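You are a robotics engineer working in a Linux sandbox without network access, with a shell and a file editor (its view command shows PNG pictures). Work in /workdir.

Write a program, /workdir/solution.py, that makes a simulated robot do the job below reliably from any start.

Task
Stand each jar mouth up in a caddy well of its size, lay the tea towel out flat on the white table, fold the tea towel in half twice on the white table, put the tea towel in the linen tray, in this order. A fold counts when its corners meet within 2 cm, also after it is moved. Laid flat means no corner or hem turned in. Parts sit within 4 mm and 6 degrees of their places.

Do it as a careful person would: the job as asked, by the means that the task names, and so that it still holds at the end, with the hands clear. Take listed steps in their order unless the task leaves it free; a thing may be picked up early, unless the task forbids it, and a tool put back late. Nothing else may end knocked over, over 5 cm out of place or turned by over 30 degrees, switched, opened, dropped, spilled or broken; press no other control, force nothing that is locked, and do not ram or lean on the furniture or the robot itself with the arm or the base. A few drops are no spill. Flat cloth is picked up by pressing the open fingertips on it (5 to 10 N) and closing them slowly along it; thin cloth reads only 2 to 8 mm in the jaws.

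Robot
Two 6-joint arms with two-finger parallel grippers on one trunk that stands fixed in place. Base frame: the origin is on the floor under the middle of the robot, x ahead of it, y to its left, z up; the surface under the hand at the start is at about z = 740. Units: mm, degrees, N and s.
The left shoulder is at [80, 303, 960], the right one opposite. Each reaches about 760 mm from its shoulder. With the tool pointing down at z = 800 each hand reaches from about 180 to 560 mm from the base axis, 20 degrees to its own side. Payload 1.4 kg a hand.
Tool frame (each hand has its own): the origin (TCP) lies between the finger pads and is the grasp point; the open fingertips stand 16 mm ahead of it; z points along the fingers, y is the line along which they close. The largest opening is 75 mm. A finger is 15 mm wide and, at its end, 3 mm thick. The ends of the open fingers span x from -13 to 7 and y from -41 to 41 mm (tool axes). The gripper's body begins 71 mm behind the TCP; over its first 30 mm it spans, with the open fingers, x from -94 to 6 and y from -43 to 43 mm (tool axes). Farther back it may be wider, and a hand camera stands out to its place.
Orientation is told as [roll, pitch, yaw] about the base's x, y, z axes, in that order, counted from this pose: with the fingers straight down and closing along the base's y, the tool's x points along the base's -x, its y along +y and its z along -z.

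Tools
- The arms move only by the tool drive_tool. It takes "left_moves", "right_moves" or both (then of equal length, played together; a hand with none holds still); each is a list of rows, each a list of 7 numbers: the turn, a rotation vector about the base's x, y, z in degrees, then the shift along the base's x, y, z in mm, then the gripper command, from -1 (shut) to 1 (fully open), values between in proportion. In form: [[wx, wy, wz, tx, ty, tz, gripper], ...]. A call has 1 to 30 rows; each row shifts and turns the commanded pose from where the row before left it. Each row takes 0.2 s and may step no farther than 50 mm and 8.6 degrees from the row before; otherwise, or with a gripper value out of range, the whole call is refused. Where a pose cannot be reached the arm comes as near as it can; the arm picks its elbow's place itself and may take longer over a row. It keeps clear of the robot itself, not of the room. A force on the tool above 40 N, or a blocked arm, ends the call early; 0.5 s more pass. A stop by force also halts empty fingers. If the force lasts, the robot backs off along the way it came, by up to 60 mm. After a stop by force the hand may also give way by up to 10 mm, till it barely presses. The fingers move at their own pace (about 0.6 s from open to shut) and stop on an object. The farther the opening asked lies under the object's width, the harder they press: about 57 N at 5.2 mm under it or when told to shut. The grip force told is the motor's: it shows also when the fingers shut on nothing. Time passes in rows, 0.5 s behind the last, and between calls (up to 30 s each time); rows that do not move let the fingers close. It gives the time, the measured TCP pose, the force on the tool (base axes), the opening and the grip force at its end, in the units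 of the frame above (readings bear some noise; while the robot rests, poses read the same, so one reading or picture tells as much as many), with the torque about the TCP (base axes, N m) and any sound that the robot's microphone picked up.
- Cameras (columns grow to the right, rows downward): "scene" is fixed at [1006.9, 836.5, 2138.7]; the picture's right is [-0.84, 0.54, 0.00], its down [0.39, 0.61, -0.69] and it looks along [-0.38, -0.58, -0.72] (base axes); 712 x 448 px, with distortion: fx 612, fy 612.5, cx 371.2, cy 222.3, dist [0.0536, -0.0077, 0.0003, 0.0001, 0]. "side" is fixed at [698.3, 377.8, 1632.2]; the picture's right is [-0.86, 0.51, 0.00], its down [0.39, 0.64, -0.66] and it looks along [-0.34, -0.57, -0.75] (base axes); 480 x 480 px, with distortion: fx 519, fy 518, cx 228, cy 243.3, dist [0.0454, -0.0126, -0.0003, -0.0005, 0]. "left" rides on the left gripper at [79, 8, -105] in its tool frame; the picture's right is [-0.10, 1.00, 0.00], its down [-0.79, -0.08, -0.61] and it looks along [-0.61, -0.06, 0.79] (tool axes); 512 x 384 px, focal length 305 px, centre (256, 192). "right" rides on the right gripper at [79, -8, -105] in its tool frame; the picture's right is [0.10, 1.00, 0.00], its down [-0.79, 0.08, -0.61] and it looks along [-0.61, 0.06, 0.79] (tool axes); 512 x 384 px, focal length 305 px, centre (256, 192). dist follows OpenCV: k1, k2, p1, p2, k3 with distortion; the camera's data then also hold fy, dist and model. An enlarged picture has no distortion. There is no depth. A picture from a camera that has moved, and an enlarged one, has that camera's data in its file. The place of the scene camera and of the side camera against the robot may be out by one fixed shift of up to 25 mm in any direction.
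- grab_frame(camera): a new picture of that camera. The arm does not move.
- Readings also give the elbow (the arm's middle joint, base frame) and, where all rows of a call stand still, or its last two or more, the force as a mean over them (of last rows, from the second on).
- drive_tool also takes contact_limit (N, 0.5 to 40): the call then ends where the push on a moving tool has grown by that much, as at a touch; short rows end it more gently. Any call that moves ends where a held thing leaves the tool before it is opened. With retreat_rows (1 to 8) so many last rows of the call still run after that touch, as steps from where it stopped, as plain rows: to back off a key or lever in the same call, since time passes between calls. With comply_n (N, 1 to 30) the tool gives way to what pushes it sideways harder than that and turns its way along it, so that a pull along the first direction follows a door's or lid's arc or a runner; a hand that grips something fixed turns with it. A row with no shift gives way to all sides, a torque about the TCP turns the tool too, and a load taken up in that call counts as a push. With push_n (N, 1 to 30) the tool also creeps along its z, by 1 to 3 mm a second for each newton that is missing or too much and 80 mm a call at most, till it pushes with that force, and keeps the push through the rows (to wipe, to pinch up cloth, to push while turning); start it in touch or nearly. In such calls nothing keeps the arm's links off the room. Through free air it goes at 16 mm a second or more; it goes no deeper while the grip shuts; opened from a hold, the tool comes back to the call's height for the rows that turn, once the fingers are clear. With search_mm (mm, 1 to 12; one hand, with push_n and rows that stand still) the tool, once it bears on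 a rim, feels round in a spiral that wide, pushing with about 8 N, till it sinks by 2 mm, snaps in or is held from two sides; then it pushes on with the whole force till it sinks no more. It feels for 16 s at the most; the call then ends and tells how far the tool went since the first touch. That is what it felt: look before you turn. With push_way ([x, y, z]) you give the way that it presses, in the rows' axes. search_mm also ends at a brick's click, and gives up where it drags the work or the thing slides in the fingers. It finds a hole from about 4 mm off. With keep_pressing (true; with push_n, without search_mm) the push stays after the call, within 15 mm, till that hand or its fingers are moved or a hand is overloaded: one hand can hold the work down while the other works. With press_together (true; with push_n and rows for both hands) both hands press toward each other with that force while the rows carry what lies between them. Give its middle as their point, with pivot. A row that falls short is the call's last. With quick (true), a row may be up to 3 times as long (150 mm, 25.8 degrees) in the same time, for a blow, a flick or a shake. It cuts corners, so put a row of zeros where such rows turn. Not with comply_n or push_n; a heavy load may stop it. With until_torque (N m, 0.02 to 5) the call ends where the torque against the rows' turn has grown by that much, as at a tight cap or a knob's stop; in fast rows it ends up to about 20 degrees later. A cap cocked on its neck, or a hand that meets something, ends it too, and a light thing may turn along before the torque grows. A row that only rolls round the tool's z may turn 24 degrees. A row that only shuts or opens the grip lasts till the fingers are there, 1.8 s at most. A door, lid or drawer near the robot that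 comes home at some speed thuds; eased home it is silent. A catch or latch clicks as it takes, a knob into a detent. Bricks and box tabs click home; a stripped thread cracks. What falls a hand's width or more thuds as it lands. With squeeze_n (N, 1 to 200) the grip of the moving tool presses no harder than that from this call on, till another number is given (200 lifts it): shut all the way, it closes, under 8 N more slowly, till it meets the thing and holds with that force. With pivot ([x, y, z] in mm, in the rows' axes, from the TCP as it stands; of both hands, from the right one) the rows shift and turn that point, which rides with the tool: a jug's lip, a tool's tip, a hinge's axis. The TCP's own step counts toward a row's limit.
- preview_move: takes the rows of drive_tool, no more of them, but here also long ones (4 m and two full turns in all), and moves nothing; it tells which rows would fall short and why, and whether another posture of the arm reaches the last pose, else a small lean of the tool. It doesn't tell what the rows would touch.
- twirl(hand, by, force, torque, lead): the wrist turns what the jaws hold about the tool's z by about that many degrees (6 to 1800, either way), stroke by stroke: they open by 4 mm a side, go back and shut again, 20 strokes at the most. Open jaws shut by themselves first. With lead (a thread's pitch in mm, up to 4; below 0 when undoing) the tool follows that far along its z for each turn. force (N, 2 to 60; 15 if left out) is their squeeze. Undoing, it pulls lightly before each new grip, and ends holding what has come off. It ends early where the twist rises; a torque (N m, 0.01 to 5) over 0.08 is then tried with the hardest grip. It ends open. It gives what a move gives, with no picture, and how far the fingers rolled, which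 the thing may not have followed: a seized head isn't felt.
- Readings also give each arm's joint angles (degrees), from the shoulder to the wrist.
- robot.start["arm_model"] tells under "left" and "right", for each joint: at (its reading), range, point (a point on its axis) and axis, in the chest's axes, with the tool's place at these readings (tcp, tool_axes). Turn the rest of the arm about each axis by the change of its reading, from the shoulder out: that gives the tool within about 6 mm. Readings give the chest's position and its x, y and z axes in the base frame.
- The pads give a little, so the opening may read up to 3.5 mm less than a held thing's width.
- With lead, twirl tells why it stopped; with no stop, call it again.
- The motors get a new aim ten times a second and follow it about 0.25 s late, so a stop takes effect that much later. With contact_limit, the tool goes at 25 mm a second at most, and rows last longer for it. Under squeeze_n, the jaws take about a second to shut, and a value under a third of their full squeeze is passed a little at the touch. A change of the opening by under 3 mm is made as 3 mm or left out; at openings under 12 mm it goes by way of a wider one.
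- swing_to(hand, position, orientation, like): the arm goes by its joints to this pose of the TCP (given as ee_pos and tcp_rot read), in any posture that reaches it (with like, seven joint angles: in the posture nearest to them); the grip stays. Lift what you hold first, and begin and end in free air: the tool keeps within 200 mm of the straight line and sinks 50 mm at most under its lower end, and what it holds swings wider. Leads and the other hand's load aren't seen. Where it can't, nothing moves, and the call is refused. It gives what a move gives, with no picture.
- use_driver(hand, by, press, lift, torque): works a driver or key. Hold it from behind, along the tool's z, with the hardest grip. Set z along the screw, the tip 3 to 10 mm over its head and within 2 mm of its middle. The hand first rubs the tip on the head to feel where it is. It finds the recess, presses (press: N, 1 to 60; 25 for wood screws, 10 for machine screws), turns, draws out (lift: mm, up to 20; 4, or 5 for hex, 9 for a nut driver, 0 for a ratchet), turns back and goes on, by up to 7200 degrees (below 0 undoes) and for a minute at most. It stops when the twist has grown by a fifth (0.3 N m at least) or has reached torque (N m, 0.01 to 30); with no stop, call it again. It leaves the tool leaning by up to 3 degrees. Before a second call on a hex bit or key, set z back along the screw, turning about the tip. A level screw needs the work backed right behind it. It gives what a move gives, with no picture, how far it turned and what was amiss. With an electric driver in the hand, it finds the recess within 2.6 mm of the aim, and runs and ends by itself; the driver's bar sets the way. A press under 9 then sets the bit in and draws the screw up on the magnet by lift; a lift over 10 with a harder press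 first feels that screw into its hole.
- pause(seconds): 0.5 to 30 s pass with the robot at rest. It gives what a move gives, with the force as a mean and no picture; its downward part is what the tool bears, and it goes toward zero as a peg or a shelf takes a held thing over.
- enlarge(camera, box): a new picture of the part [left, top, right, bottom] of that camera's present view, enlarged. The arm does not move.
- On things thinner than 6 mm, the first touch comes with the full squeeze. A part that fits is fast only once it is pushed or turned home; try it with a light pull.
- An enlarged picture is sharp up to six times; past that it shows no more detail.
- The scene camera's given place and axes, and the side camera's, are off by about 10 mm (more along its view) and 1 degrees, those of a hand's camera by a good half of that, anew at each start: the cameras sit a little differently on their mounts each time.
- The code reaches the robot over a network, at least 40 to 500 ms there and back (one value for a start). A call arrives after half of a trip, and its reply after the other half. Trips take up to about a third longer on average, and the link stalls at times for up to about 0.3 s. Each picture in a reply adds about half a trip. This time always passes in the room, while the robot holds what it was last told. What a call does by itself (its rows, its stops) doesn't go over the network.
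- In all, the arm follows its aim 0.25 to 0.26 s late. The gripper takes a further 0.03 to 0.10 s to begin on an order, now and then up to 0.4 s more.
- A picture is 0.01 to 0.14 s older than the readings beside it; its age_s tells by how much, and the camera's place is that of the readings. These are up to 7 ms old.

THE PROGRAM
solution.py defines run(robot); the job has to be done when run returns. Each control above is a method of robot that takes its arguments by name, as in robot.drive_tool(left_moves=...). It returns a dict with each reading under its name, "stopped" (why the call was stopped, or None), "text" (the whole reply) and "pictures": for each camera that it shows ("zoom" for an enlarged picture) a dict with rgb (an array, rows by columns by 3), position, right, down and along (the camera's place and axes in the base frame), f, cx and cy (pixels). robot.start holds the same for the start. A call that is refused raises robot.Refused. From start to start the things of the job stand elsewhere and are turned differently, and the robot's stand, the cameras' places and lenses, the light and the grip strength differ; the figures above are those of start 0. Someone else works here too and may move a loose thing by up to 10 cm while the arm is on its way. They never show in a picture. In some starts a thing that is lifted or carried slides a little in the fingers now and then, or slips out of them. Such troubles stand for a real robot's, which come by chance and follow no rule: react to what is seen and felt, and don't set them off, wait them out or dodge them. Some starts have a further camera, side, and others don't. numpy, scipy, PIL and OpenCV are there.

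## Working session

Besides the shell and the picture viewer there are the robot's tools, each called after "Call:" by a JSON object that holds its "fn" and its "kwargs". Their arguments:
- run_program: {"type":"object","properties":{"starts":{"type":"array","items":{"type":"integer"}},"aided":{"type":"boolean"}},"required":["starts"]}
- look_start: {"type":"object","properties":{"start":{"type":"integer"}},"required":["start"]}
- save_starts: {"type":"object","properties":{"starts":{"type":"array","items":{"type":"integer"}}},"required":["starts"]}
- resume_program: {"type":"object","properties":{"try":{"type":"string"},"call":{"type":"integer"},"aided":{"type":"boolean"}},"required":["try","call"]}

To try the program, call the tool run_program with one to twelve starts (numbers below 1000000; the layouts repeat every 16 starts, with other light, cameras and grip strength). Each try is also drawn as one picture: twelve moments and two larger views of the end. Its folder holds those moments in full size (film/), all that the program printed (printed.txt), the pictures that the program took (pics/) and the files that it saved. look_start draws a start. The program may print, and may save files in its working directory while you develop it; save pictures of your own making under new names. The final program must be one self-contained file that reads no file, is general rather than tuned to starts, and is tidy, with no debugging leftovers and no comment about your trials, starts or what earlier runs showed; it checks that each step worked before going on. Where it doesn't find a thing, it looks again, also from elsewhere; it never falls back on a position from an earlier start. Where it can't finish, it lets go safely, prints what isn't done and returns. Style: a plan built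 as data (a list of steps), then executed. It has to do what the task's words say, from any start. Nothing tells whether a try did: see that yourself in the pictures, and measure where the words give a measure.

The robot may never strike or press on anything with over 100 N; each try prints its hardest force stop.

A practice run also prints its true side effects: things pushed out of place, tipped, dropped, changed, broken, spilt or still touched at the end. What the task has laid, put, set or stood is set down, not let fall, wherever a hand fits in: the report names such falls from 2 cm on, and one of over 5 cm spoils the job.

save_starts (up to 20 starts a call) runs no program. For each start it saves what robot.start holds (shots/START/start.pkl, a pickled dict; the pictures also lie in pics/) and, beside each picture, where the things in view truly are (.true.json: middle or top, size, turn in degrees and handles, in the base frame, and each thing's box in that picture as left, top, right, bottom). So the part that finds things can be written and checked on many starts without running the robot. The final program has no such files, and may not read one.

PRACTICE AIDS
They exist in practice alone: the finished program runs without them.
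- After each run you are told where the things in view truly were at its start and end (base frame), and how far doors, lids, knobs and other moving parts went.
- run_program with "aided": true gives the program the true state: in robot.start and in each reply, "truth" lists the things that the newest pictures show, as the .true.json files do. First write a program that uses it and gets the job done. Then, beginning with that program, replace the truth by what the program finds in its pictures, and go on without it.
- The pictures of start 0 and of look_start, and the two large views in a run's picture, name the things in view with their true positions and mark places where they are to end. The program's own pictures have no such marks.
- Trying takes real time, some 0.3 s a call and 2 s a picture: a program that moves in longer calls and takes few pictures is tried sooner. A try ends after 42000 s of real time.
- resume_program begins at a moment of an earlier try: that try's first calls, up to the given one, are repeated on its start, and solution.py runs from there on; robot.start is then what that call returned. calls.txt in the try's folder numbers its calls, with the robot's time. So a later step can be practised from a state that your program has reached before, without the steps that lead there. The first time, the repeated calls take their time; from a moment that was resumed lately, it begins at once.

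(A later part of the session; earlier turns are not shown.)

View /workdir/view/a.png

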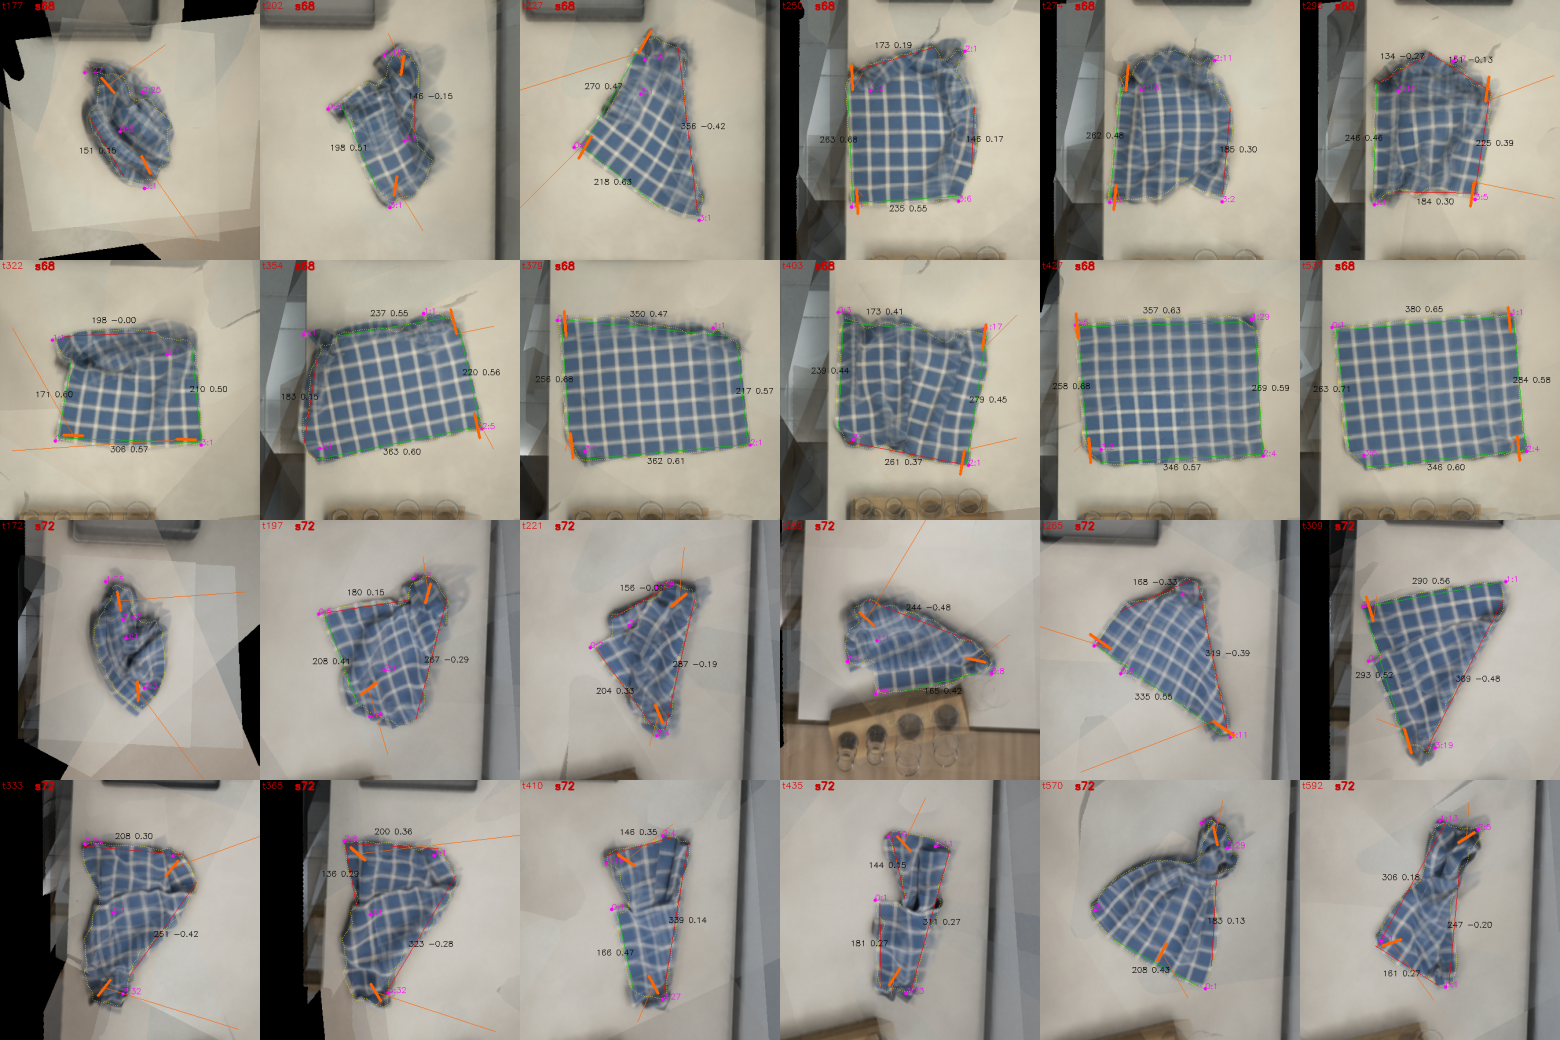

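```bash
cd /workdir
grep "HAUL Haul\|see_towel\| carry \| pinch \| done " runs/092_start69/out.txt | sed -n 5,14p | cut -c1-330; cat > dev/t90.py <<'EOF'
# table of spread hauls: grips against true corners, outcome
import re,glob,sys,numpy as np,pickle
sys.path.insert(0,'/workdir/dev')
def rows(runs):
  for run in runs:
    for d in sorted(glob.glob(f'/workdir/runs/{run}_*')):
        last=None; haul=None; step=''
        for l in open(d+'/out.txt'):
            l=l.replace('array(','').replace('np.float64(','')
            if 'STEP' in l and 'FAILED' not in l: step=l
            m=re.search(r"see_towel \('(t\d+)', 'area (\S+) seen \S+ rag (\d+)'.*'true', (\[.*?\]), (\[.*?\])\), 'err', (\[.*?\])\), (\S+?)\)",l)
            if m:
                cur=dict(tag=m[1],area=float(m[2]),rag=int(m[3]),gaps=eval(m[4]),z=np.array(eval(m[5])),err=np.array(eval(m[6])),open=float(m[7]),run=d.split('/')[-1])
                if haul and last and 'done' in haul: yield last,haul,cur
                last,haul=cur,None
            m=re.search(r"HAUL Haul (\w+) c(\S+) gap\S+ turn(\S+) (.*)",l)
            if m and 'lay the' in step:
                P=np.array([[float(x) for x in re.findall(r'-?\d+',s)] for s in re.split(r'[lr] ',m[4])[1:]])
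                haul=dict(kind=m[1],cost=float(m[2]),turn=float(m[3]),start=P[:,:2],end=P[:,2:])
            if haul and ' done ' in l: haul['done']=np.array(eval(re.search(r'done (\[\[.*?\]\])',l)[1]))
            if haul and '] pinch ' in l and '[[' in l:
                m=re.findall(r'\[\[-?\d+, -?\d+, -?\d+\](?:, \[-?\d+, -?\d+, -?\d+\]){3}\]',l)
                if m: haul['pinched']=np.array(eval(m[0]))
if __name__=='__main__':
  R=[]
  for a,h,b in rows(sys.argv[1:]):
    if len(h['start'])<2 or 'pinched' not in h: continue
    d=np.linalg.norm(h['pinched'][None,:,:2]-h['start'][:,None],axis=2); k=d.argmin(1); dd=d.min(1)
    e=h['end']; line=e[0]-e[1]; way=np.array([-line[1],line[0]]); way*=np.sign(way@(e.mean(0)-h['done'][:,:2].mean(0))); ang=np.degrees(np.arctan2(way[1],way[0]))
    if (k[0]-k[1])%2==1 and dd.max()<48:
        R.append((abs(ang)>90,k.sum()==3,'%s %s %s held c%d c%d d%s way %4.0f turn %4.0f endx %3.0f o %.2f>%.2f err %s > %s z %s'%(a['run'][1:].replace('_start','.'),a['tag'],h['kind'][:3],*k,dd.round().astype(int),ang,h['turn'],e[:,0].mean(),a['open'],b['open'],a['err'].astype(int) if a['open']>.88 else '',b['err'].astype(int) if b['open']>.88 else '',b['z'].astype(int) if b['open']>.88 else '')))
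  for r in sorted(R,key=lambda r:r[:2]):
    if 'COR' in r[2]: print('T' if r[0] else 'A','short' if r[1] else 'long',re.sub(r' +',' ',r[2]).replace('[ ','['))
EOF
python3 dev/t90.py 076 091 092 | grep "^A" | cut -c1-150
```

```text
[248 506s r662 c33] done [[368, -18, 1], [568, -281, 3], [484, -90, 1], [610, 50, 1]] [330, 188, 251, 209, 136, 333]  
[254 516s r673 c34] see_towel ('t254', 'area 0.55 seen 1.00 rag 166', 'sides', array([343., 301., 343., 301.]), 'true', [330, 188, 251, 209, 136, 333], array([1., 3., 1., 1.]), 'err', array([  3.,  20., 134., 103.]), 0.58)
[254 516s r681 c41] HAUL Haul CORNER c4.0 gap98 turn-50 l [399 -41]>[314 181] r [ 575 -248]>[ 254 -156]
[265 555s r737 c42] pinch ([[16, -15, 9], [-6, 10, 8]], [('l', 2.0, 56), ('r', 1.9, 56)], [[400, -31, 14], [569, -279, 37], [484, -90, 2], [604, 50, 1]], [301, 184, 220, 210, 103, 333])
[270 573s r805 c43] carry ([[-2, -3, 0], [2, 0, 0]], [('l', 2.0, 56), ('r', 1.9, 56)], [[319, 174, 31], [264, -156, 68], [519, -236, 1], [547, 113, 1]], [337, 350, 238, 276, 458, 396])
[272 578s r812 c43] done [[300, 203, 17], [210, -172, 1], [519, -236, 1], [547, 113, 1]] [386, 350, 263, 316, 491, 442]  
[278 586s r822 c44] see_towel ('t278', 'area 0.99 seen 1.00 rag 40', 'sides', array([313., 392., 310., 390.]), 'true', [386, 350, 263, 316, 491, 442], array([17.,  1.,  1.,  1.]), 'err', array([ 8.,  3.,  2., 62.]), 0.98)
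[278 586s r836 c55] HAUL Haul CORNER c2.1 gap134 turn-7 r [ 511 -198]>[ 528 -240] l [573  74]>[646  81]
[289 633s r903 c56] pinch ([[6, 15, 7], [-4, -20, 6]], [('r', 1.5, 56), ('l', 2.4, 11)], [[308, 212, 14], [223, -166, 1], [518, -209, 18], [555, 116, 2]], [388, 327, 265, 299, 470, 436])
[294 649s r957 c56] carry ([[0, 2, 1], [-3, -2, -6]], [('r', 1.5, 56), ('l', 2.4, 11)], [[390, 228, 13], [250, -133, 1], [541, -222, 41], [627, 100, 14]], [388, 334, 269, 307, 475, 443])
A long 76.35 t514 COR held c2 c3 d[15 43] way 0 turn -1 endx 681 o 0.83>0.82 err > z 
A long 76.35 t562 COR held c2 c3 d[18 26] way 0 turn 3 endx 681 o 0.64>0.82 err > z 
A long 76.35 t610 COR held c2 c3 d[17 46] way 0 turn 11 endx 681 o 0.71>0.76 err > z 
A long 76.35 t659 COR held c2 c3 d[17 29] way 0 turn -9 endx 681 o 0.75>0.68 err > z 
A long 76.36 t465 COR held c2 c3 d[17 42] way 0 turn -1 endx 678 o 0.85>0.79 err > z 
A long 76.36 t604 COR held c2 c3 d[21 37] way 0 turn -3 endx 678 o 0.80>0.78 err > z 
A long 76.36 t657 COR held c2 c3 d[8 13] way -10 turn -4 endx 638 o 0.65>0.90 err > [11 7 10 19] z [13 1 1 1]
A long 76.36 t717 COR held c2 c3 d[11 46] way 0 turn -7 endx 678 o 0.87>0.89 err > [19 8 13 49] z [2 15 1 1]
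A long 76.37 t212 COR held c2 c3 d[16 33] way 0 turn -43 endx 654 o 0.59>0.83 err > z 
A long 76.37 t273 COR held c2 c3 d[5 18] way -10 turn -15 endx 592 o 0.79>0.97 err > [7 36 11 12] z [9 1 5 1]
A long 76.37 t319 COR held c2 c3 d[10 20] way -10 turn -2 endx 592 o 0.88>0.99 err > [9 12 5 20] z [11 1 6 1]
A long 76.37 t369 COR held c2 c3 d[9 17] way -10 turn -2 endx 592 o 0.83>0.99 err > [1 10 0 5] z [10 4 2 1]
A long 76.39 t697 COR held c1 c0 d[31 13] way 0 turn -7 endx 668 o 0.78>0.81 err > z 
A long 76.39 t757 COR held c1 c0 d[24 23] way 0 turn 1 endx 668 o 0.73>0.78 err > z 
A long 76.39 t811 COR held c1 c0 d[13 15] way 0 turn 4 endx 668 o 0.67>0.81 err > z 
A long 76.40 t308 COR held c2 c3 d[5 36] way 10 turn 0 endx 606 o 0.97>0.97 err [9 3 3 39] > [5 11 4 15] z [5 12 7 1]
A long 76.40 t358 COR held c2 c3 d[4 36] way 10 turn -4 endx 606 o 0.96>0.99 err [15 6 8 35] > [4 8 6 11] z [4 11 8 24]
A long 76.40 t463 COR held c2 c3 d[16 17] way 10 turn 2 endx 606 o 1.00>0.98 err [7 8 7 29] > [7 9 4 26] z [2 15 4 1]
A long 76.40 t522 COR held c2 c3 d[18 13] way 10 turn -3 endx 606 o 0.92>0.98 err [38 15 7 27] > [9 7 3 18] z [3 17 7 1]
A long 76.40 t1009 COR held c1 c0 d[44 20] way 0 turn 24 endx 667 o 0.67>0.94 err > [4 61 7 5] z [1 12 6 6]
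A long 76.40 t1055 COR held c1 c0 d[17 17] way 0 turn -9 endx 667 o 0.96>0.85 err [4 61 7 8] > z 
A long 76.47 t206 COR held c2 c3 d[9 20] way 0 turn -29 endx 628 o 0.46>0.84 err > z 
A long 76.47 t257 COR held c2 c3 d[12 4] way -10 turn -2 endx 587 o 0.90>0.99 err [11 12 5 37] > [2 12 13 8] z [1 1 1 4]
A long 76.47 t1053 COR held c1 c0 d[32 20] way 0 turn 2 endx 628 o 0.74>0.87 err > z 
A long 76.47 t1106 COR held c1 c0 d[13 19] way -10 turn 2 endx 587 o 0.95>0.97 err [2 26 8 27] > [2 29 12 8] z [1 3 1 1]
A long 76.47 t1159 COR held c1 c0 d[11 16] way -10 turn -5 endx 587 o 0.88>0.94 err > [3 35 4 10] z [3 1 1 8]
A long 76.47 t1206 COR held c1 c0 d[4 18] way -10 turn -0 endx 587 o 0.85>0.98 err > [7 20 8 13] z [2 10 1 11]
A long 76.47 t1264 COR held c1 c0 d[11 21] way -10 turn -2 endx 587 o 0.87>0.98 err > [4 15 6 6] z [2 11 1 1]
A long 91.49 t504 COR held c3 c2 d[2 12] way 10 turn 19 endx 620 o 0.65>0.98 err > [3 38 2 3] z [1 1 1 17]
A long 91.49 t536 COR held c3 c2 d[28 18] way 10 turn 1 endx 620 o 0.98>0.99 err [3 38 2 3] > [4 32 3 3] z [1 1 1 13]
A long 91.57 t363 COR held c0 c1 d[10 21] way -20 turn 55 endx 570 o 0.69>0.98 err > [12 8 6 2] z [2 7 1 1]
A long 91.60 t258 COR held c2 c3 d[15 36] way 20 turn 9 endx 584 o 0.91>0.89 err [30 9 3 71] > [52 9 8 30] z [1 1 1 1]
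A long 92.65 t398 COR held c1 c0 d[24 19] way 0 turn -3 endx 661 o 0.72>0.91 err > [2 52 45 36] z [1 2 1 1]
A long 92.65 t475 COR held c1 c0 d[13 34] way 0 turn 1 endx 661 o 0.87>0.78 err > z 
A long 92.65 t498 COR held c1 c0 d[22 26] way 0 turn 1 endx 661 o 0.78>0.78 err > z 
A long 92.65 t567 COR held c1 c0 d[26 21] way 0 turn 2 endx 661 o 0.80>0.80 err > z 
A long 92.65 t589 COR held c1 c0 d[20 17] way 0 turn 0 endx 661 o 0.80>0.71 err > z 
A long 92.65 t611 COR held c1 c0 d[17 19] way 0 turn 0 endx 661 o 0.71>0.74 err > z 
A long 92.65 t633 COR held c1 c0 d[12 20] way 0 turn 2 endx 661 o 0.74>0.74 err > z 
A long 92.66 t327 COR held c2 c3 d[23 32] way 20 turn -50 endx 581 o 0.66>0.39 err > z 
A long 92.66 t443 COR held c3 c2 d[23 32] way -20 turn 63 endx 582 o 0.65>0.97 err > [8 1 12 16] z [1 1 1 18]
A long 92.66 t467 COR held c3 c2 d[12 25] way 20 turn 42 endx 581 o 0.97>0.92 err [8 1 12 16] > [7 69 22 12] z [1 1 5 18]
A long 92.67 t337 COR held c2 c3 d[33 29] way 0 turn 2 endx 662 o 0.63>0.73 err > z 
A long 92.67 t359 COR held c2 c3 d[34 25] way 0 turn 0 endx 662 o 0.73>0.71 err > z 
A long 92.67 t381 COR held c2 c3 d[30 37] way 0 turn -2 endx 662 o 0.71>0.68 err > z 
A long 92.67 t426 COR held c2 c3 d[11 16] way 0 turn -5 endx 662 o 0.62>0.81 err > z 
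A long 92.67 t448 COR held c2 c3 d[22 21] way 0 turn 3 endx 662 o 0.81>0.68 err > z 
A long 92.67 t496 COR held c2 c3 d[17 17] way 0 turn -0 endx 662 o 0.65>0.81 err > z 
A long 92.67 t518 COR held c2 c3 d[26 23] way 0 turn 1 endx 662 o 0.81>0.76 err > z 
A long 92.67 t717 COR held c0 c1 d[21 19] way 10 turn -3 endx 600 o 0.95>0.99 err [4 35 3 9] > [9 29 2 5] z [1 1 1 4]
A long 92.69 t278 COR held c2 c3 d[13 46] way -20 turn -7 endx 587 o 0.98>1.00 err [8 3 2 62] > [8 3 3 13] z [13 1 7 1]
A long 92.69 t683 COR held c1 c0 d[10 16] way -20 turn -8 endx 587 o 0.84>0.99 err > [4 11 2 19] z [1 16 1 16]
A long 92.71 t600 COR held c2 c3 d[16 41] way 0 turn -15 endx 627 o 0.67>0.89 err > [16 1 1 55] z [7 7 12 47]
A long 92.71 t622 COR held c2 c3 d[9 48] way 0 turn -3 endx 627 o 0.89>0.80 err [16 1 1 55] > z 
A long 92.75 t574 COR held c3 c2 d[39 29] way -50 turn 4 endx 556 o 0.54>0.76 err > z 
A long 92.79 t341 COR held c2 c3 d[23 12] way 0 turn -24 endx 608 o 0.83>0.76 err > z 
A long 92.79 t466 COR held c2 c3 d[15 18] way -20 turn -11 endx 561 o 0.70>0.99 err > [4 3 6 14] z [12 6 6 6]
A long 92.79 t489 COR held c2 c3 d[11 6] way -20 turn 1 endx 561 o 0.99>0.99 err [4 3 6 14] > [6 1 9 9] z [11 6 10 10]
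A short 76.38 t292 COR held c0 c3 d[17 15] way 0 turn -16 endx 669 o 0.84>0.99 err > [1 10 3 1] z [2 11 1 1]
A short 76.38 t351 COR held c0 c3 d[23 29] way 0 turn 1 endx 669 o 0.87>0.99 err > [11 9 3 7] z [1 1 1 1]
A short 76.39 t459 COR held c3 c0 d[10 31] way 0 turn -2 endx 668 o 0.99>0.97 err [6 2 5 24] > [8 4 6 13] z [13 1 8 1]
A short 76.39 t516 COR held c3 c0 d[10 27] way 0 turn -4 endx 668 o 0.87>1.00 err > [10 8 5 9] z [1 1 9 1]
A short 76.40 t568 COR held c1 c2 d[21 16] way 0 turn 4 endx 667 o 0.97>0.98 err [10 15 3 17] > [7 7 11 22] z [2 15 7 1]
A short 76.40 t630 COR held c1 c2 d[21 22] way 0 turn 11 endx 667 o 0.78>0.94 err > [1 14 11 77] z [6 27 8 1]
A short 76.40 t680 COR held c1 c2 d[37 13] way 0 turn 10 endx 667 o 0.68>0.97 err > [6 7 5 28] z [8 8 2 1]
A short 76.43 t226 COR held c0 c3 d[12 45] way -20 turn 37 endx 690 o 0.39>0.66 err > z 
A short 76.47 t304 COR held c3 c0 d[12 17] way 0 turn -20 endx 628 o 0.82>0.96 err > [12 5 5 8] z [4 1 1 6]
A short 76.47 t630 COR held c0 c3 d[10 18] way 0 turn -10 endx 628 o 0.83>0.92 err > [25 13 4 13] z [1 12 9 8]
A short 76.47 t681 COR held c0 c3 d[35 24] way 0 turn 3 endx 628 o 0.94>0.93 err [17 11 2 22] > [5 12 4 25] z [1 11 2 1]
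A short 76.47 t740 COR held c0 c3 d[33 19] way 0 turn 4 endx 628 o 0.88>0.94 err > [10 14 4 16] z [1 10 3 6]
A short 91.51 t450 COR held c1 c2 d[20 13] way 0 turn -4 endx 662 o 0.70>0.92 err > [0 15 5 63] z [4 1 19 1]
A short 91.54 t238 COR held c1 c2 d[17 34] way 0 turn -4 endx 629 o 0.95>0.99 err [5 7 1 6] > [3 6 4 8] z [6 7 1 2]
A short 91.57 t297 COR held c1 c2 d[4 19] way 0 turn 7 endx 617 o 0.90>0.96 err [10 6 8 78] > [4 16 3 52] z [1 10 13 1]
A short 92.68 t403 COR held c1 c2 d[11 15] way 0 turn -10 endx 659 o 0.71>0.97 err > [7 14 4 49] z [5 29 4 2]
A short 92.68 t460 COR held c1 c2 d[11 11] way 0 turn -1 endx 659 o 0.79>0.97 err > [6 11 5 44] z [4 14 5 13]
A short 92.68 t513 COR held c1 c2 d[14 12] way 0 turn -6 endx 659 o 0.78>0.97 err > [1 9 4 49] z [1 1 4 5]
A short 92.68 t537 COR held c1 c2 d[10 13] way 0 turn 4 endx 659 o 0.97>0.98 err [1 9 4 49] > [4 19 6 44] z [1 1 14 5]
A short 92.68 t595 COR held c1 c2 d[19 11] way 0 turn -11 endx 659 o 0.68>0.96 err > [3 14 6 40] z [1 2 4 7]
A short 92.68 t619 COR held c1 c2 d[17 27] way 0 turn 2 endx 659 o 0.96>0.98 err [3 14 6 40] > [2 17 9 46] z [1 1 1 6]
A short 92.68 t694 COR held c1 c2 d[22 17] way 0 turn -4 endx 659 o 0.74>0.98 err > [4 22 2 48] z [1 1 4 1]
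A short 92.68 t746 COR held c1 c2 d[11 22] way 0 turn 2 endx 659 o 0.80>0.98 err > [11 18 4 45] z [1 1 4 1]
A short 92.68 t771 COR held c1 c2 d[10 19] way 0 turn 2 endx 659 o 0.98>0.99 err [11 18 4 45] > [5 20 5 49] z [1 1 1 1]
A short 92.69 t344 COR held c3 c0 d[13 14] way 0 turn 2 endx 636 o 0.96>0.98 err [5 12 3 2] > [8 2 4 4] z [16 1 2 3]
A short 92.69 t412 COR held c3 c0 d[10 22] way 0 turn -8 endx 636 o 0.89>0.95 err [7 16 13 8] > [10 14 10 6] z [19 1 1 1]
A short 92.69 t456 COR held c3 c0 d[10 18] way 0 turn 0 endx 636 o 0.77>1.00 err > [5 10 5 6] z [6 1 1 1]
A short 92.70 t235 COR held c0 c3 d[8 17] way 0 turn -10 endx 628 o 0.78>0.85 err > z 
A short 92.70 t279 COR held c0 c3 d[18 18] way 0 turn 3 endx 628 o 0.92>1.00 err [1 4 29 8] > [3 4 3 5] z [8 1 8 4]
A short 92.75 t239 COR held c3 c0 d[10 32] way -10 turn 3 endx 659 o 0.90>0.98 err [30 18 12 6] > [4 6 4 13] z [1 4 14 1]
A short 92.75 t315 COR held c3 c0 d[9 18] way -10 turn 2 endx 659 o 0.90>0.99 err [5 29 13 12] > [6 4 1 16] z [2 6 1 1]
A short 92.79 t200 COR held c1 c2 d[46 22] way 0 turn 43 endx 608 o 0.40>0.72 err > z 
A short 92.79 t294 COR held c1 c2 d[28 38] way 0 turn 11 endx 608 o 0.74>0.77 err > z 
A short 92.79 t549 COR held c3 c0 d[13 9] way 0 turn -3 endx 608 o 0.95>0.99 err [7 1 8 4] > [4 4 7 13] z [9 7 9 11]
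A short 92.79 t584 COR held c3 c0 d[11 11] way 0 turn -4 endx 608 o 0.99>0.97 err [4 4 7 13] > [3 5 6 11] z [10 7 9 9]
A short 92.79 t651 COR held c3 c0 d[11 17] way 0 turn -16 endx 608 o 0.84>0.96 err > [5 3 3 14] z [10 6 7 4]
A short 92.79 t673 COR held c3 c0 d[14 17] way 0 turn 4 endx 608 o 0.96>0.99 err [5 3 3 14] > [6 3 3 15] z [9 9 8 3]
A short 92.79 t853 COR held c3 c0 d[22 34] way 0 turn -2 endx 608 o 0.69>0.93 err > [7 10 1 26] z [1 1 3 1]
```

```bash
cd /workdir; python3 dev/t90.py 076 091 092 | grep "^T" | cut -c1-150 | sed 's/COR held //'
```

```text
T long 76.35 t585 c0 c1 d[36 14] way 180 turn 1 endx 288 o 0.82>0.71 err > z 
T long 76.35 t637 c0 c1 d[26 9] way 180 turn -4 endx 288 o 0.76>0.75 err > z 
T long 76.36 t228 c0 c1 d[11 3] way 180 turn -29 endx 306 o 0.58>0.98 err > [7 4 2 5] z [10 3 1 1]
T long 76.36 t488 c0 c1 d[29 16] way 180 turn -3 endx 286 o 0.79>0.76 err > z 
T long 76.36 t631 c0 c1 d[14 17] way 180 turn 1 endx 286 o 0.78>0.65 err > z 
T long 76.36 t688 c0 c1 d[18 5] way 180 turn 22 endx 306 o 0.90>0.87 err [11 7 10 19] > z 
T long 76.36 t745 c0 c1 d[25 18] way 180 turn 3 endx 306 o 0.89>0.82 err [19 8 13 49] > z 
T long 76.36 t1051 c0 c1 d[35 39] way 180 turn -61 endx 286 o 0.51>0.72 err > z 
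T long 76.37 t295 c0 c1 d[23 11] way 170 turn 1 endx 282 o 0.97>0.88 err [7 36 11 12] > z 
T long 76.37 t342 c0 c1 d[25 26] way 170 turn 1 endx 282 o 0.99>0.83 err [9 12 5 20] > z 
T long 76.39 t383 c0 c1 d[15 45] way 180 turn -36 endx 256 o 0.53>0.64 err > z 
T long 76.39 t726 c3 c2 d[11 33] way 180 turn -3 endx 256 o 0.81>0.73 err > z 
T long 76.39 t779 c3 c2 d[12 19] way 180 turn 1 endx 256 o 0.78>0.67 err > z 
T long 76.39 t842 c3 c2 d[16 22] way 180 turn 2 endx 256 o 0.81>0.78 err > z 
T long 76.40 t286 c0 c1 d[15 8] way -170 turn -37 endx 296 o 0.61>0.97 err > [9 3 3 39] z [1 11 1 1]
T long 76.40 t331 c0 c1 d[22 18] way -170 turn 1 endx 296 o 0.97>0.96 err [5 11 4 15] > [15 6 8 35] z [1 11 4 4]
T long 76.40 t387 c0 c1 d[21 9] way -170 turn -0 endx 296 o 0.99>0.97 err [4 8 6 11] > [10 10 5 56] z [2 16 1 1]
T long 76.40 t441 c0 c1 d[22 13] way -170 turn 10 endx 296 o 0.89>1.00 err [5 11 34 25] > [7 8 7 29] z [3 16 1 1]
T long 76.40 t492 c0 c1 d[20 14] way -170 turn -1 endx 296 o 0.98>0.92 err [7 9 4 26] > [38 15 7 27] z [1 19 1 1]
T long 76.40 t986 c3 c2 d[13 23] way -170 turn -26 endx 296 o 0.46>0.67 err > z 
T long 76.40 t1031 c3 c2 d[9 10] way -170 turn 9 endx 296 o 0.94>0.96 err [4 61 7 5] > [4 61 7 8] z [1 6 3 6]
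T long 76.40 t1077 c3 c2 d[9 17] way -170 turn 6 endx 296 o 0.85>0.97 err > [6 50 11 10] z [1 10 2 2]
T long 76.47 t228 c0 c1 d[19 9] way 170 turn -8 endx 257 o 0.84>0.90 err > [11 12 5 37] z [1 1 1 1]
T long 76.47 t1029 c3 c2 d[17 4] way 180 turn 3 endx 216 o 0.83>0.74 err > z 
T long 76.47 t1076 c3 c2 d[26 12] way 170 turn -8 endx 257 o 0.87>0.95 err > [2 26 8 27] z [3 13 1 1]
T long 76.47 t1132 c3 c2 d[10 18] way 170 turn -3 endx 257 o 0.97>0.88 err [2 29 12 8] > z 
T long 76.47 t1183 c3 c2 d[14 11] way 170 turn -5 endx 257 o 0.94>0.85 err [3 35 4 10] > z 
T long 76.47 t1234 c3 c2 d[16 12] way 170 turn -4 endx 257 o 0.98>0.87 err [7 20 8 13] > z 
T long 91.57 t401 c2 c3 d[23 16] way 170 turn 9 endx 266 o 0.98>0.92 err [12 8 6 2] > [8 11 3 9] z [1 6 1 1]
T long 91.58 t312 c0 c1 d[13 9] way -170 turn 2 endx 280 o 0.78>0.89 err > [2 6 8 1] z [1 1 8 1]
T long 91.58 t403 c0 c1 d[18 2] way -170 turn -9 endx 280 o 0.91>0.85 err [13 8 4 12] > z 
T long 91.58 t474 c0 c1 d[18 11] way -170 turn 4 endx 280 o 0.78>0.88 err > z 
T long 91.60 t218 c0 c1 d[43 12] way -170 turn -10 endx 280 o 0.83>0.91 err > [30 9 3 71] z [1 1 1 1]
T long 92.65 t315 c3 c2 d[30 37] way 180 turn 83 endx 289 o 0.73>0.57 err > z 
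T long 92.66 t522 c1 c0 d[33 23] way 180 turn -2 endx 257 o 0.68>0.58 err > z 
T long 92.66 t568 c1 c0 d[14 21] way 180 turn 2 endx 257 o 0.54>0.55 err > z 
T long 92.66 t595 c1 c0 d[22 22] way 180 turn -6 endx 257 o 0.55>0.58 err > z 
T long 92.66 t619 c1 c0 d[19 10] way 180 turn 3 endx 257 o 0.58>0.55 err > z 
T long 92.66 t642 c1 c0 d[7 19] way 180 turn 2 endx 257 o 0.55>0.53 err > z 
T long 92.66 t782 c1 c0 d[44 32] way 180 turn -19 endx 257 o 0.54>0.73 err > z 
T long 92.67 t227 c0 c1 d[41 15] way -170 turn 278 endx 330 o 0.78>0.88 err > z 
T long 92.67 t403 c0 c1 d[45 37] way 180 turn 1 endx 290 o 0.68>0.62 err > z 
T long 92.67 t470 c0 c1 d[25 31] way 180 turn 0 endx 290 o 0.68>0.65 err > z 
T long 92.67 t540 c0 c1 d[28 29] way 180 turn 4 endx 290 o 0.76>0.67 err > z 
T long 92.67 t566 c0 c1 d[30 19] way 180 turn -1 endx 290 o 0.67>0.57 err > z 
T long 92.67 t694 c2 c3 d[28 10] way -170 turn 20 endx 330 o 0.75>0.95 err > [4 35 3 9] z [1 1 1 25]
T long 92.68 t227 c0 c1 d[15 23] way 180 turn -29 endx 287 o 0.51>0.69 err > z 
T long 92.68 t250 c0 c1 d[21 43] way 180 turn 2 endx 287 o 0.69>0.58 err > z 
T long 92.68 t274 c0 c1 d[20 25] way 180 turn -6 endx 287 o 0.58>0.56 err > z 
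T long 92.69 t254 c0 c1 d[10 32] way 170 turn -50 endx 284 o 0.58>0.98 err > [8 3 2 62] z [17 1 1 1]
T long 92.69 t627 c3 c2 d[13 9] way 170 turn -29 endx 284 o 0.69>0.97 err > [4 12 9 13] z [1 16 1 16]
T long 92.69 t649 c3 c2 d[12 17] way 170 turn 1 endx 284 o 0.97>0.84 err [4 12 9 13] > z 
T long 92.72 t285 c3 c2 d[20 5] way 160 turn 35 endx 300 o 0.44>0.54 err > z 
T long 92.75 t496 c1 c0 d[40 17] way 160 turn 4 endx 320 o 0.49>0.57 err > z 
T long 92.75 t595 c1 c0 d[29 33] way 160 turn 27 endx 320 o 0.76>0.56 err > z 
T long 92.79 t318 c0 c1 d[23 13] way -160 turn -56 endx 283 o 0.77>0.83 err > z 
T long 92.79 t366 c0 c1 d[14 7] way 180 turn -2 endx 255 o 0.76>0.64 err > z 
T short 76.33 t209 c3 c0 d[14 16] way 180 turn 32 endx 291 o 0.55>0.98 err > [13 4 4 3] z [-2 1 1 8]
T short 76.34 t192 c3 c0 d[16 6] way 180 turn 40 endx 256 o 0.42>0.98 err > [6 7 2 2] z [5 1 1 2]
T short 76.36 t818 c1 c2 d[22 15] way 180 turn -38 endx 286 o 0.55>0.95 err > [4 3 17 34] z [10 5 1 1]
T short 76.37 t415 c1 c2 d[10 9] way 180 turn -9 endx 261 o 0.76>0.97 err > [4 7 7 27] z [16 9 2 1]
T short 76.38 t261 c2 c1 d[12 7] way 180 turn -4 endx 257 o 0.86>0.84 err > z 
T short 76.38 t321 c2 c1 d[22 14] way 180 turn 4 endx 257 o 0.99>0.87 err [1 10 3 1] > z 
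T short 76.39 t437 c1 c2 d[21 9] way 180 turn -1 endx 256 o 0.84>0.99 err > [6 2 5 24] z [1 1 11 1]
T short 76.39 t488 c1 c2 d[11 11] way 180 turn 6 endx 256 o 0.97>0.87 err [8 4 6 13] > z 
T short 76.40 t601 c3 c0 d[9 11] way 180 turn 10 endx 255 o 0.98>0.78 err [7 7 11 22] > z 
T short 76.40 t654 c3 c0 d[46 12] way 180 turn 7 endx 255 o 0.94>0.68 err [1 14 11 77] > z 
T short 76.40 t704 c3 c0 d[20 14] way 180 turn 7 endx 255 o 0.97>0.99 err [6 7 5 28] > [4 11 5 6] z [10 12 2 13]
T short 76.47 t603 c2 c1 d[11 6] way 180 turn -1 endx 216 o 0.89>0.83 err [23 15 4 33] > z 
T short 76.47 t659 c2 c1 d[12 11] way 180 turn -2 endx 216 o 0.92>0.94 err [25 13 4 13] > [17 11 2 22] z [1 10 9 1]
T short 76.47 t711 c2 c1 d[14 11] way 180 turn -4 endx 216 o 0.93>0.88 err [5 12 4 25] > z 
T short 76.47 t769 c2 c1 d[14 15] way 180 turn -3 endx 216 o 0.94>0.96 err [10 14 4 16] > [12 8 7 16] z [1 12 10 1]
T short 91.51 t343 c3 c0 d[16 6] way 180 turn -15 endx 290 o 0.79>0.69 err > z 
T short 91.51 t419 c3 c0 d[2 9] way 180 turn -1 endx 290 o 0.97>0.70 err [7 19 6 6] > z 
T short 91.54 t473 c2 c1 d[6 11] way 180 turn 12 endx 257 o 0.70>0.93 err > [5 17 10 7] z [1 1 18 1]
T short 91.55 t345 c1 c2 d[22 15] way 180 turn -68 endx 257 o 0.93>0.73 err [25 11 3 94] > z 
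T short 91.57 t432 c3 c0 d[36 16] way 180 turn -74 endx 245 o 0.92>0.76 err [8 11 3 9] > z 
T short 91.58 t346 c3 c0 d[19 46] way 180 turn 79 endx 260 o 0.89>0.66 err [2 6 8 1] > z 
T short 91.59 t285 c3 c0 d[14 14] way 160 turn 0 endx 316 o 0.99>0.81 err [2 23 5 2] > z 
T short 91.59 t317 c3 c0 d[4 3] way 160 turn 2 endx 316 o 0.81>0.71 err > z 
T short 91.59 t352 c3 c0 d[6 13] way 160 turn -2 endx 316 o 0.71>0.60 err > z 
T short 92.65 t290 c2 c1 d[11 24] way 180 turn -2 endx 289 o 0.49>0.73 err > z 
T short 92.66 t272 c3 c0 d[29 13] way 180 turn 53 endx 257 o 0.56>0.78 err > z 
T short 92.66 t304 c3 c0 d[16 26] way 180 turn -3 endx 257 o 0.78>0.66 err > z 
T short 92.66 t395 c0 c3 d[33 9] way 180 turn 42 endx 257 o 0.51>0.71 err > z 
T short 92.66 t418 c0 c3 d[27 24] way 180 turn 1 endx 257 o 0.71>0.65 err > z 
T short 92.67 t202 c3 c0 d[20 5] way 180 turn 33 endx 290 o 0.40>0.78 err > z 
T short 92.68 t379 c3 c0 d[24 16] way 180 turn 3 endx 287 o 0.90>0.71 err [15 58 5 45] > z 
T short 92.68 t427 c3 c0 d[27 8] way 180 turn 6 endx 287 o 0.97>0.79 err [7 14 4 49] > z 
T short 92.68 t486 c3 c0 d[20 15] way 180 turn 5 endx 287 o 0.97>0.78 err [6 11 5 44] > z 
T short 92.68 t561 c3 c0 d[25 16] way 180 turn 3 endx 287 o 0.98>0.68 err [4 19 6 44] > z 
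T short 92.68 t659 c3 c0 d[17 17] way 180 turn 4 endx 287 o 0.98>0.74 err [2 17 9 46] > z 
T short 92.68 t720 c3 c0 d[24 19] way 180 turn -3 endx 287 o 0.98>0.80 err [4 22 2 48] > z 
T short 92.68 t797 c3 c0 d[24 13] way 180 turn 3 endx 287 o 0.99>0.71 err [5 20 5 49] > z 
T short 92.69 t302 c1 c2 d[23 20] way 180 turn -70 endx 263 o 1.00>0.96 err [8 3 3 13] > [5 12 3 2] z [7 16 4 1]
T short 92.69 t379 c1 c2 d[12 15] way 180 turn 6 endx 263 o 0.98>0.89 err [8 2 4 4] > [7 16 13 8] z [12 1 6 1]
T short 92.69 t434 c1 c2 d[13 16] way 180 turn 11 endx 263 o 0.95>0.77 err [10 14 10 6] > z 
T short 92.69 t705 c2 c1 d[11 24] way 180 turn -71 endx 263 o 0.99>0.80 err [4 11 2 19] > z 
T short 92.70 t257 c2 c1 d[9 18] way 180 turn 4 endx 256 o 0.85>0.92 err > [1 4 29 8] z [1 1 27 1]
T short 92.75 t207 c1 c2 d[9 14] way 160 turn -59 endx 320 o 0.54>0.90 err > [30 18 12 6] z [6 1 22 1]
T short 92.75 t260 c1 c2 d[5 21] way 160 turn -12 endx 320 o 0.98>0.77 err [4 6 4 13] > z 
T short 92.75 t292 c1 c2 d[8 12] way 160 turn 1 endx 320 o 0.77>0.90 err > [5 29 13 12] z [6 1 1 2]
T short 92.79 t618 c1 c2 d[28 15] way 180 turn -2 endx 255 o 0.97>0.84 err [3 5 6 11] > z 
T short 92.79 t705 c1 c2 d[5 16] way 180 turn -1 endx 236 o 0.99>0.71 err [6 3 3 15] > z 
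T short 92.79 t740 c1 c2 d[10 14] way 180 turn -0 endx 236 o 0.71>0.66 err > z 
T short 92.79 t762 c1 c2 d[8 8] way 180 turn -1 endx 255 o 0.66>0.68 err > z 
T short 92.79 t831 c1 c2 d[7 20] way 180 turn -4 endx 255 o 0.69>0.69 err > z 
```

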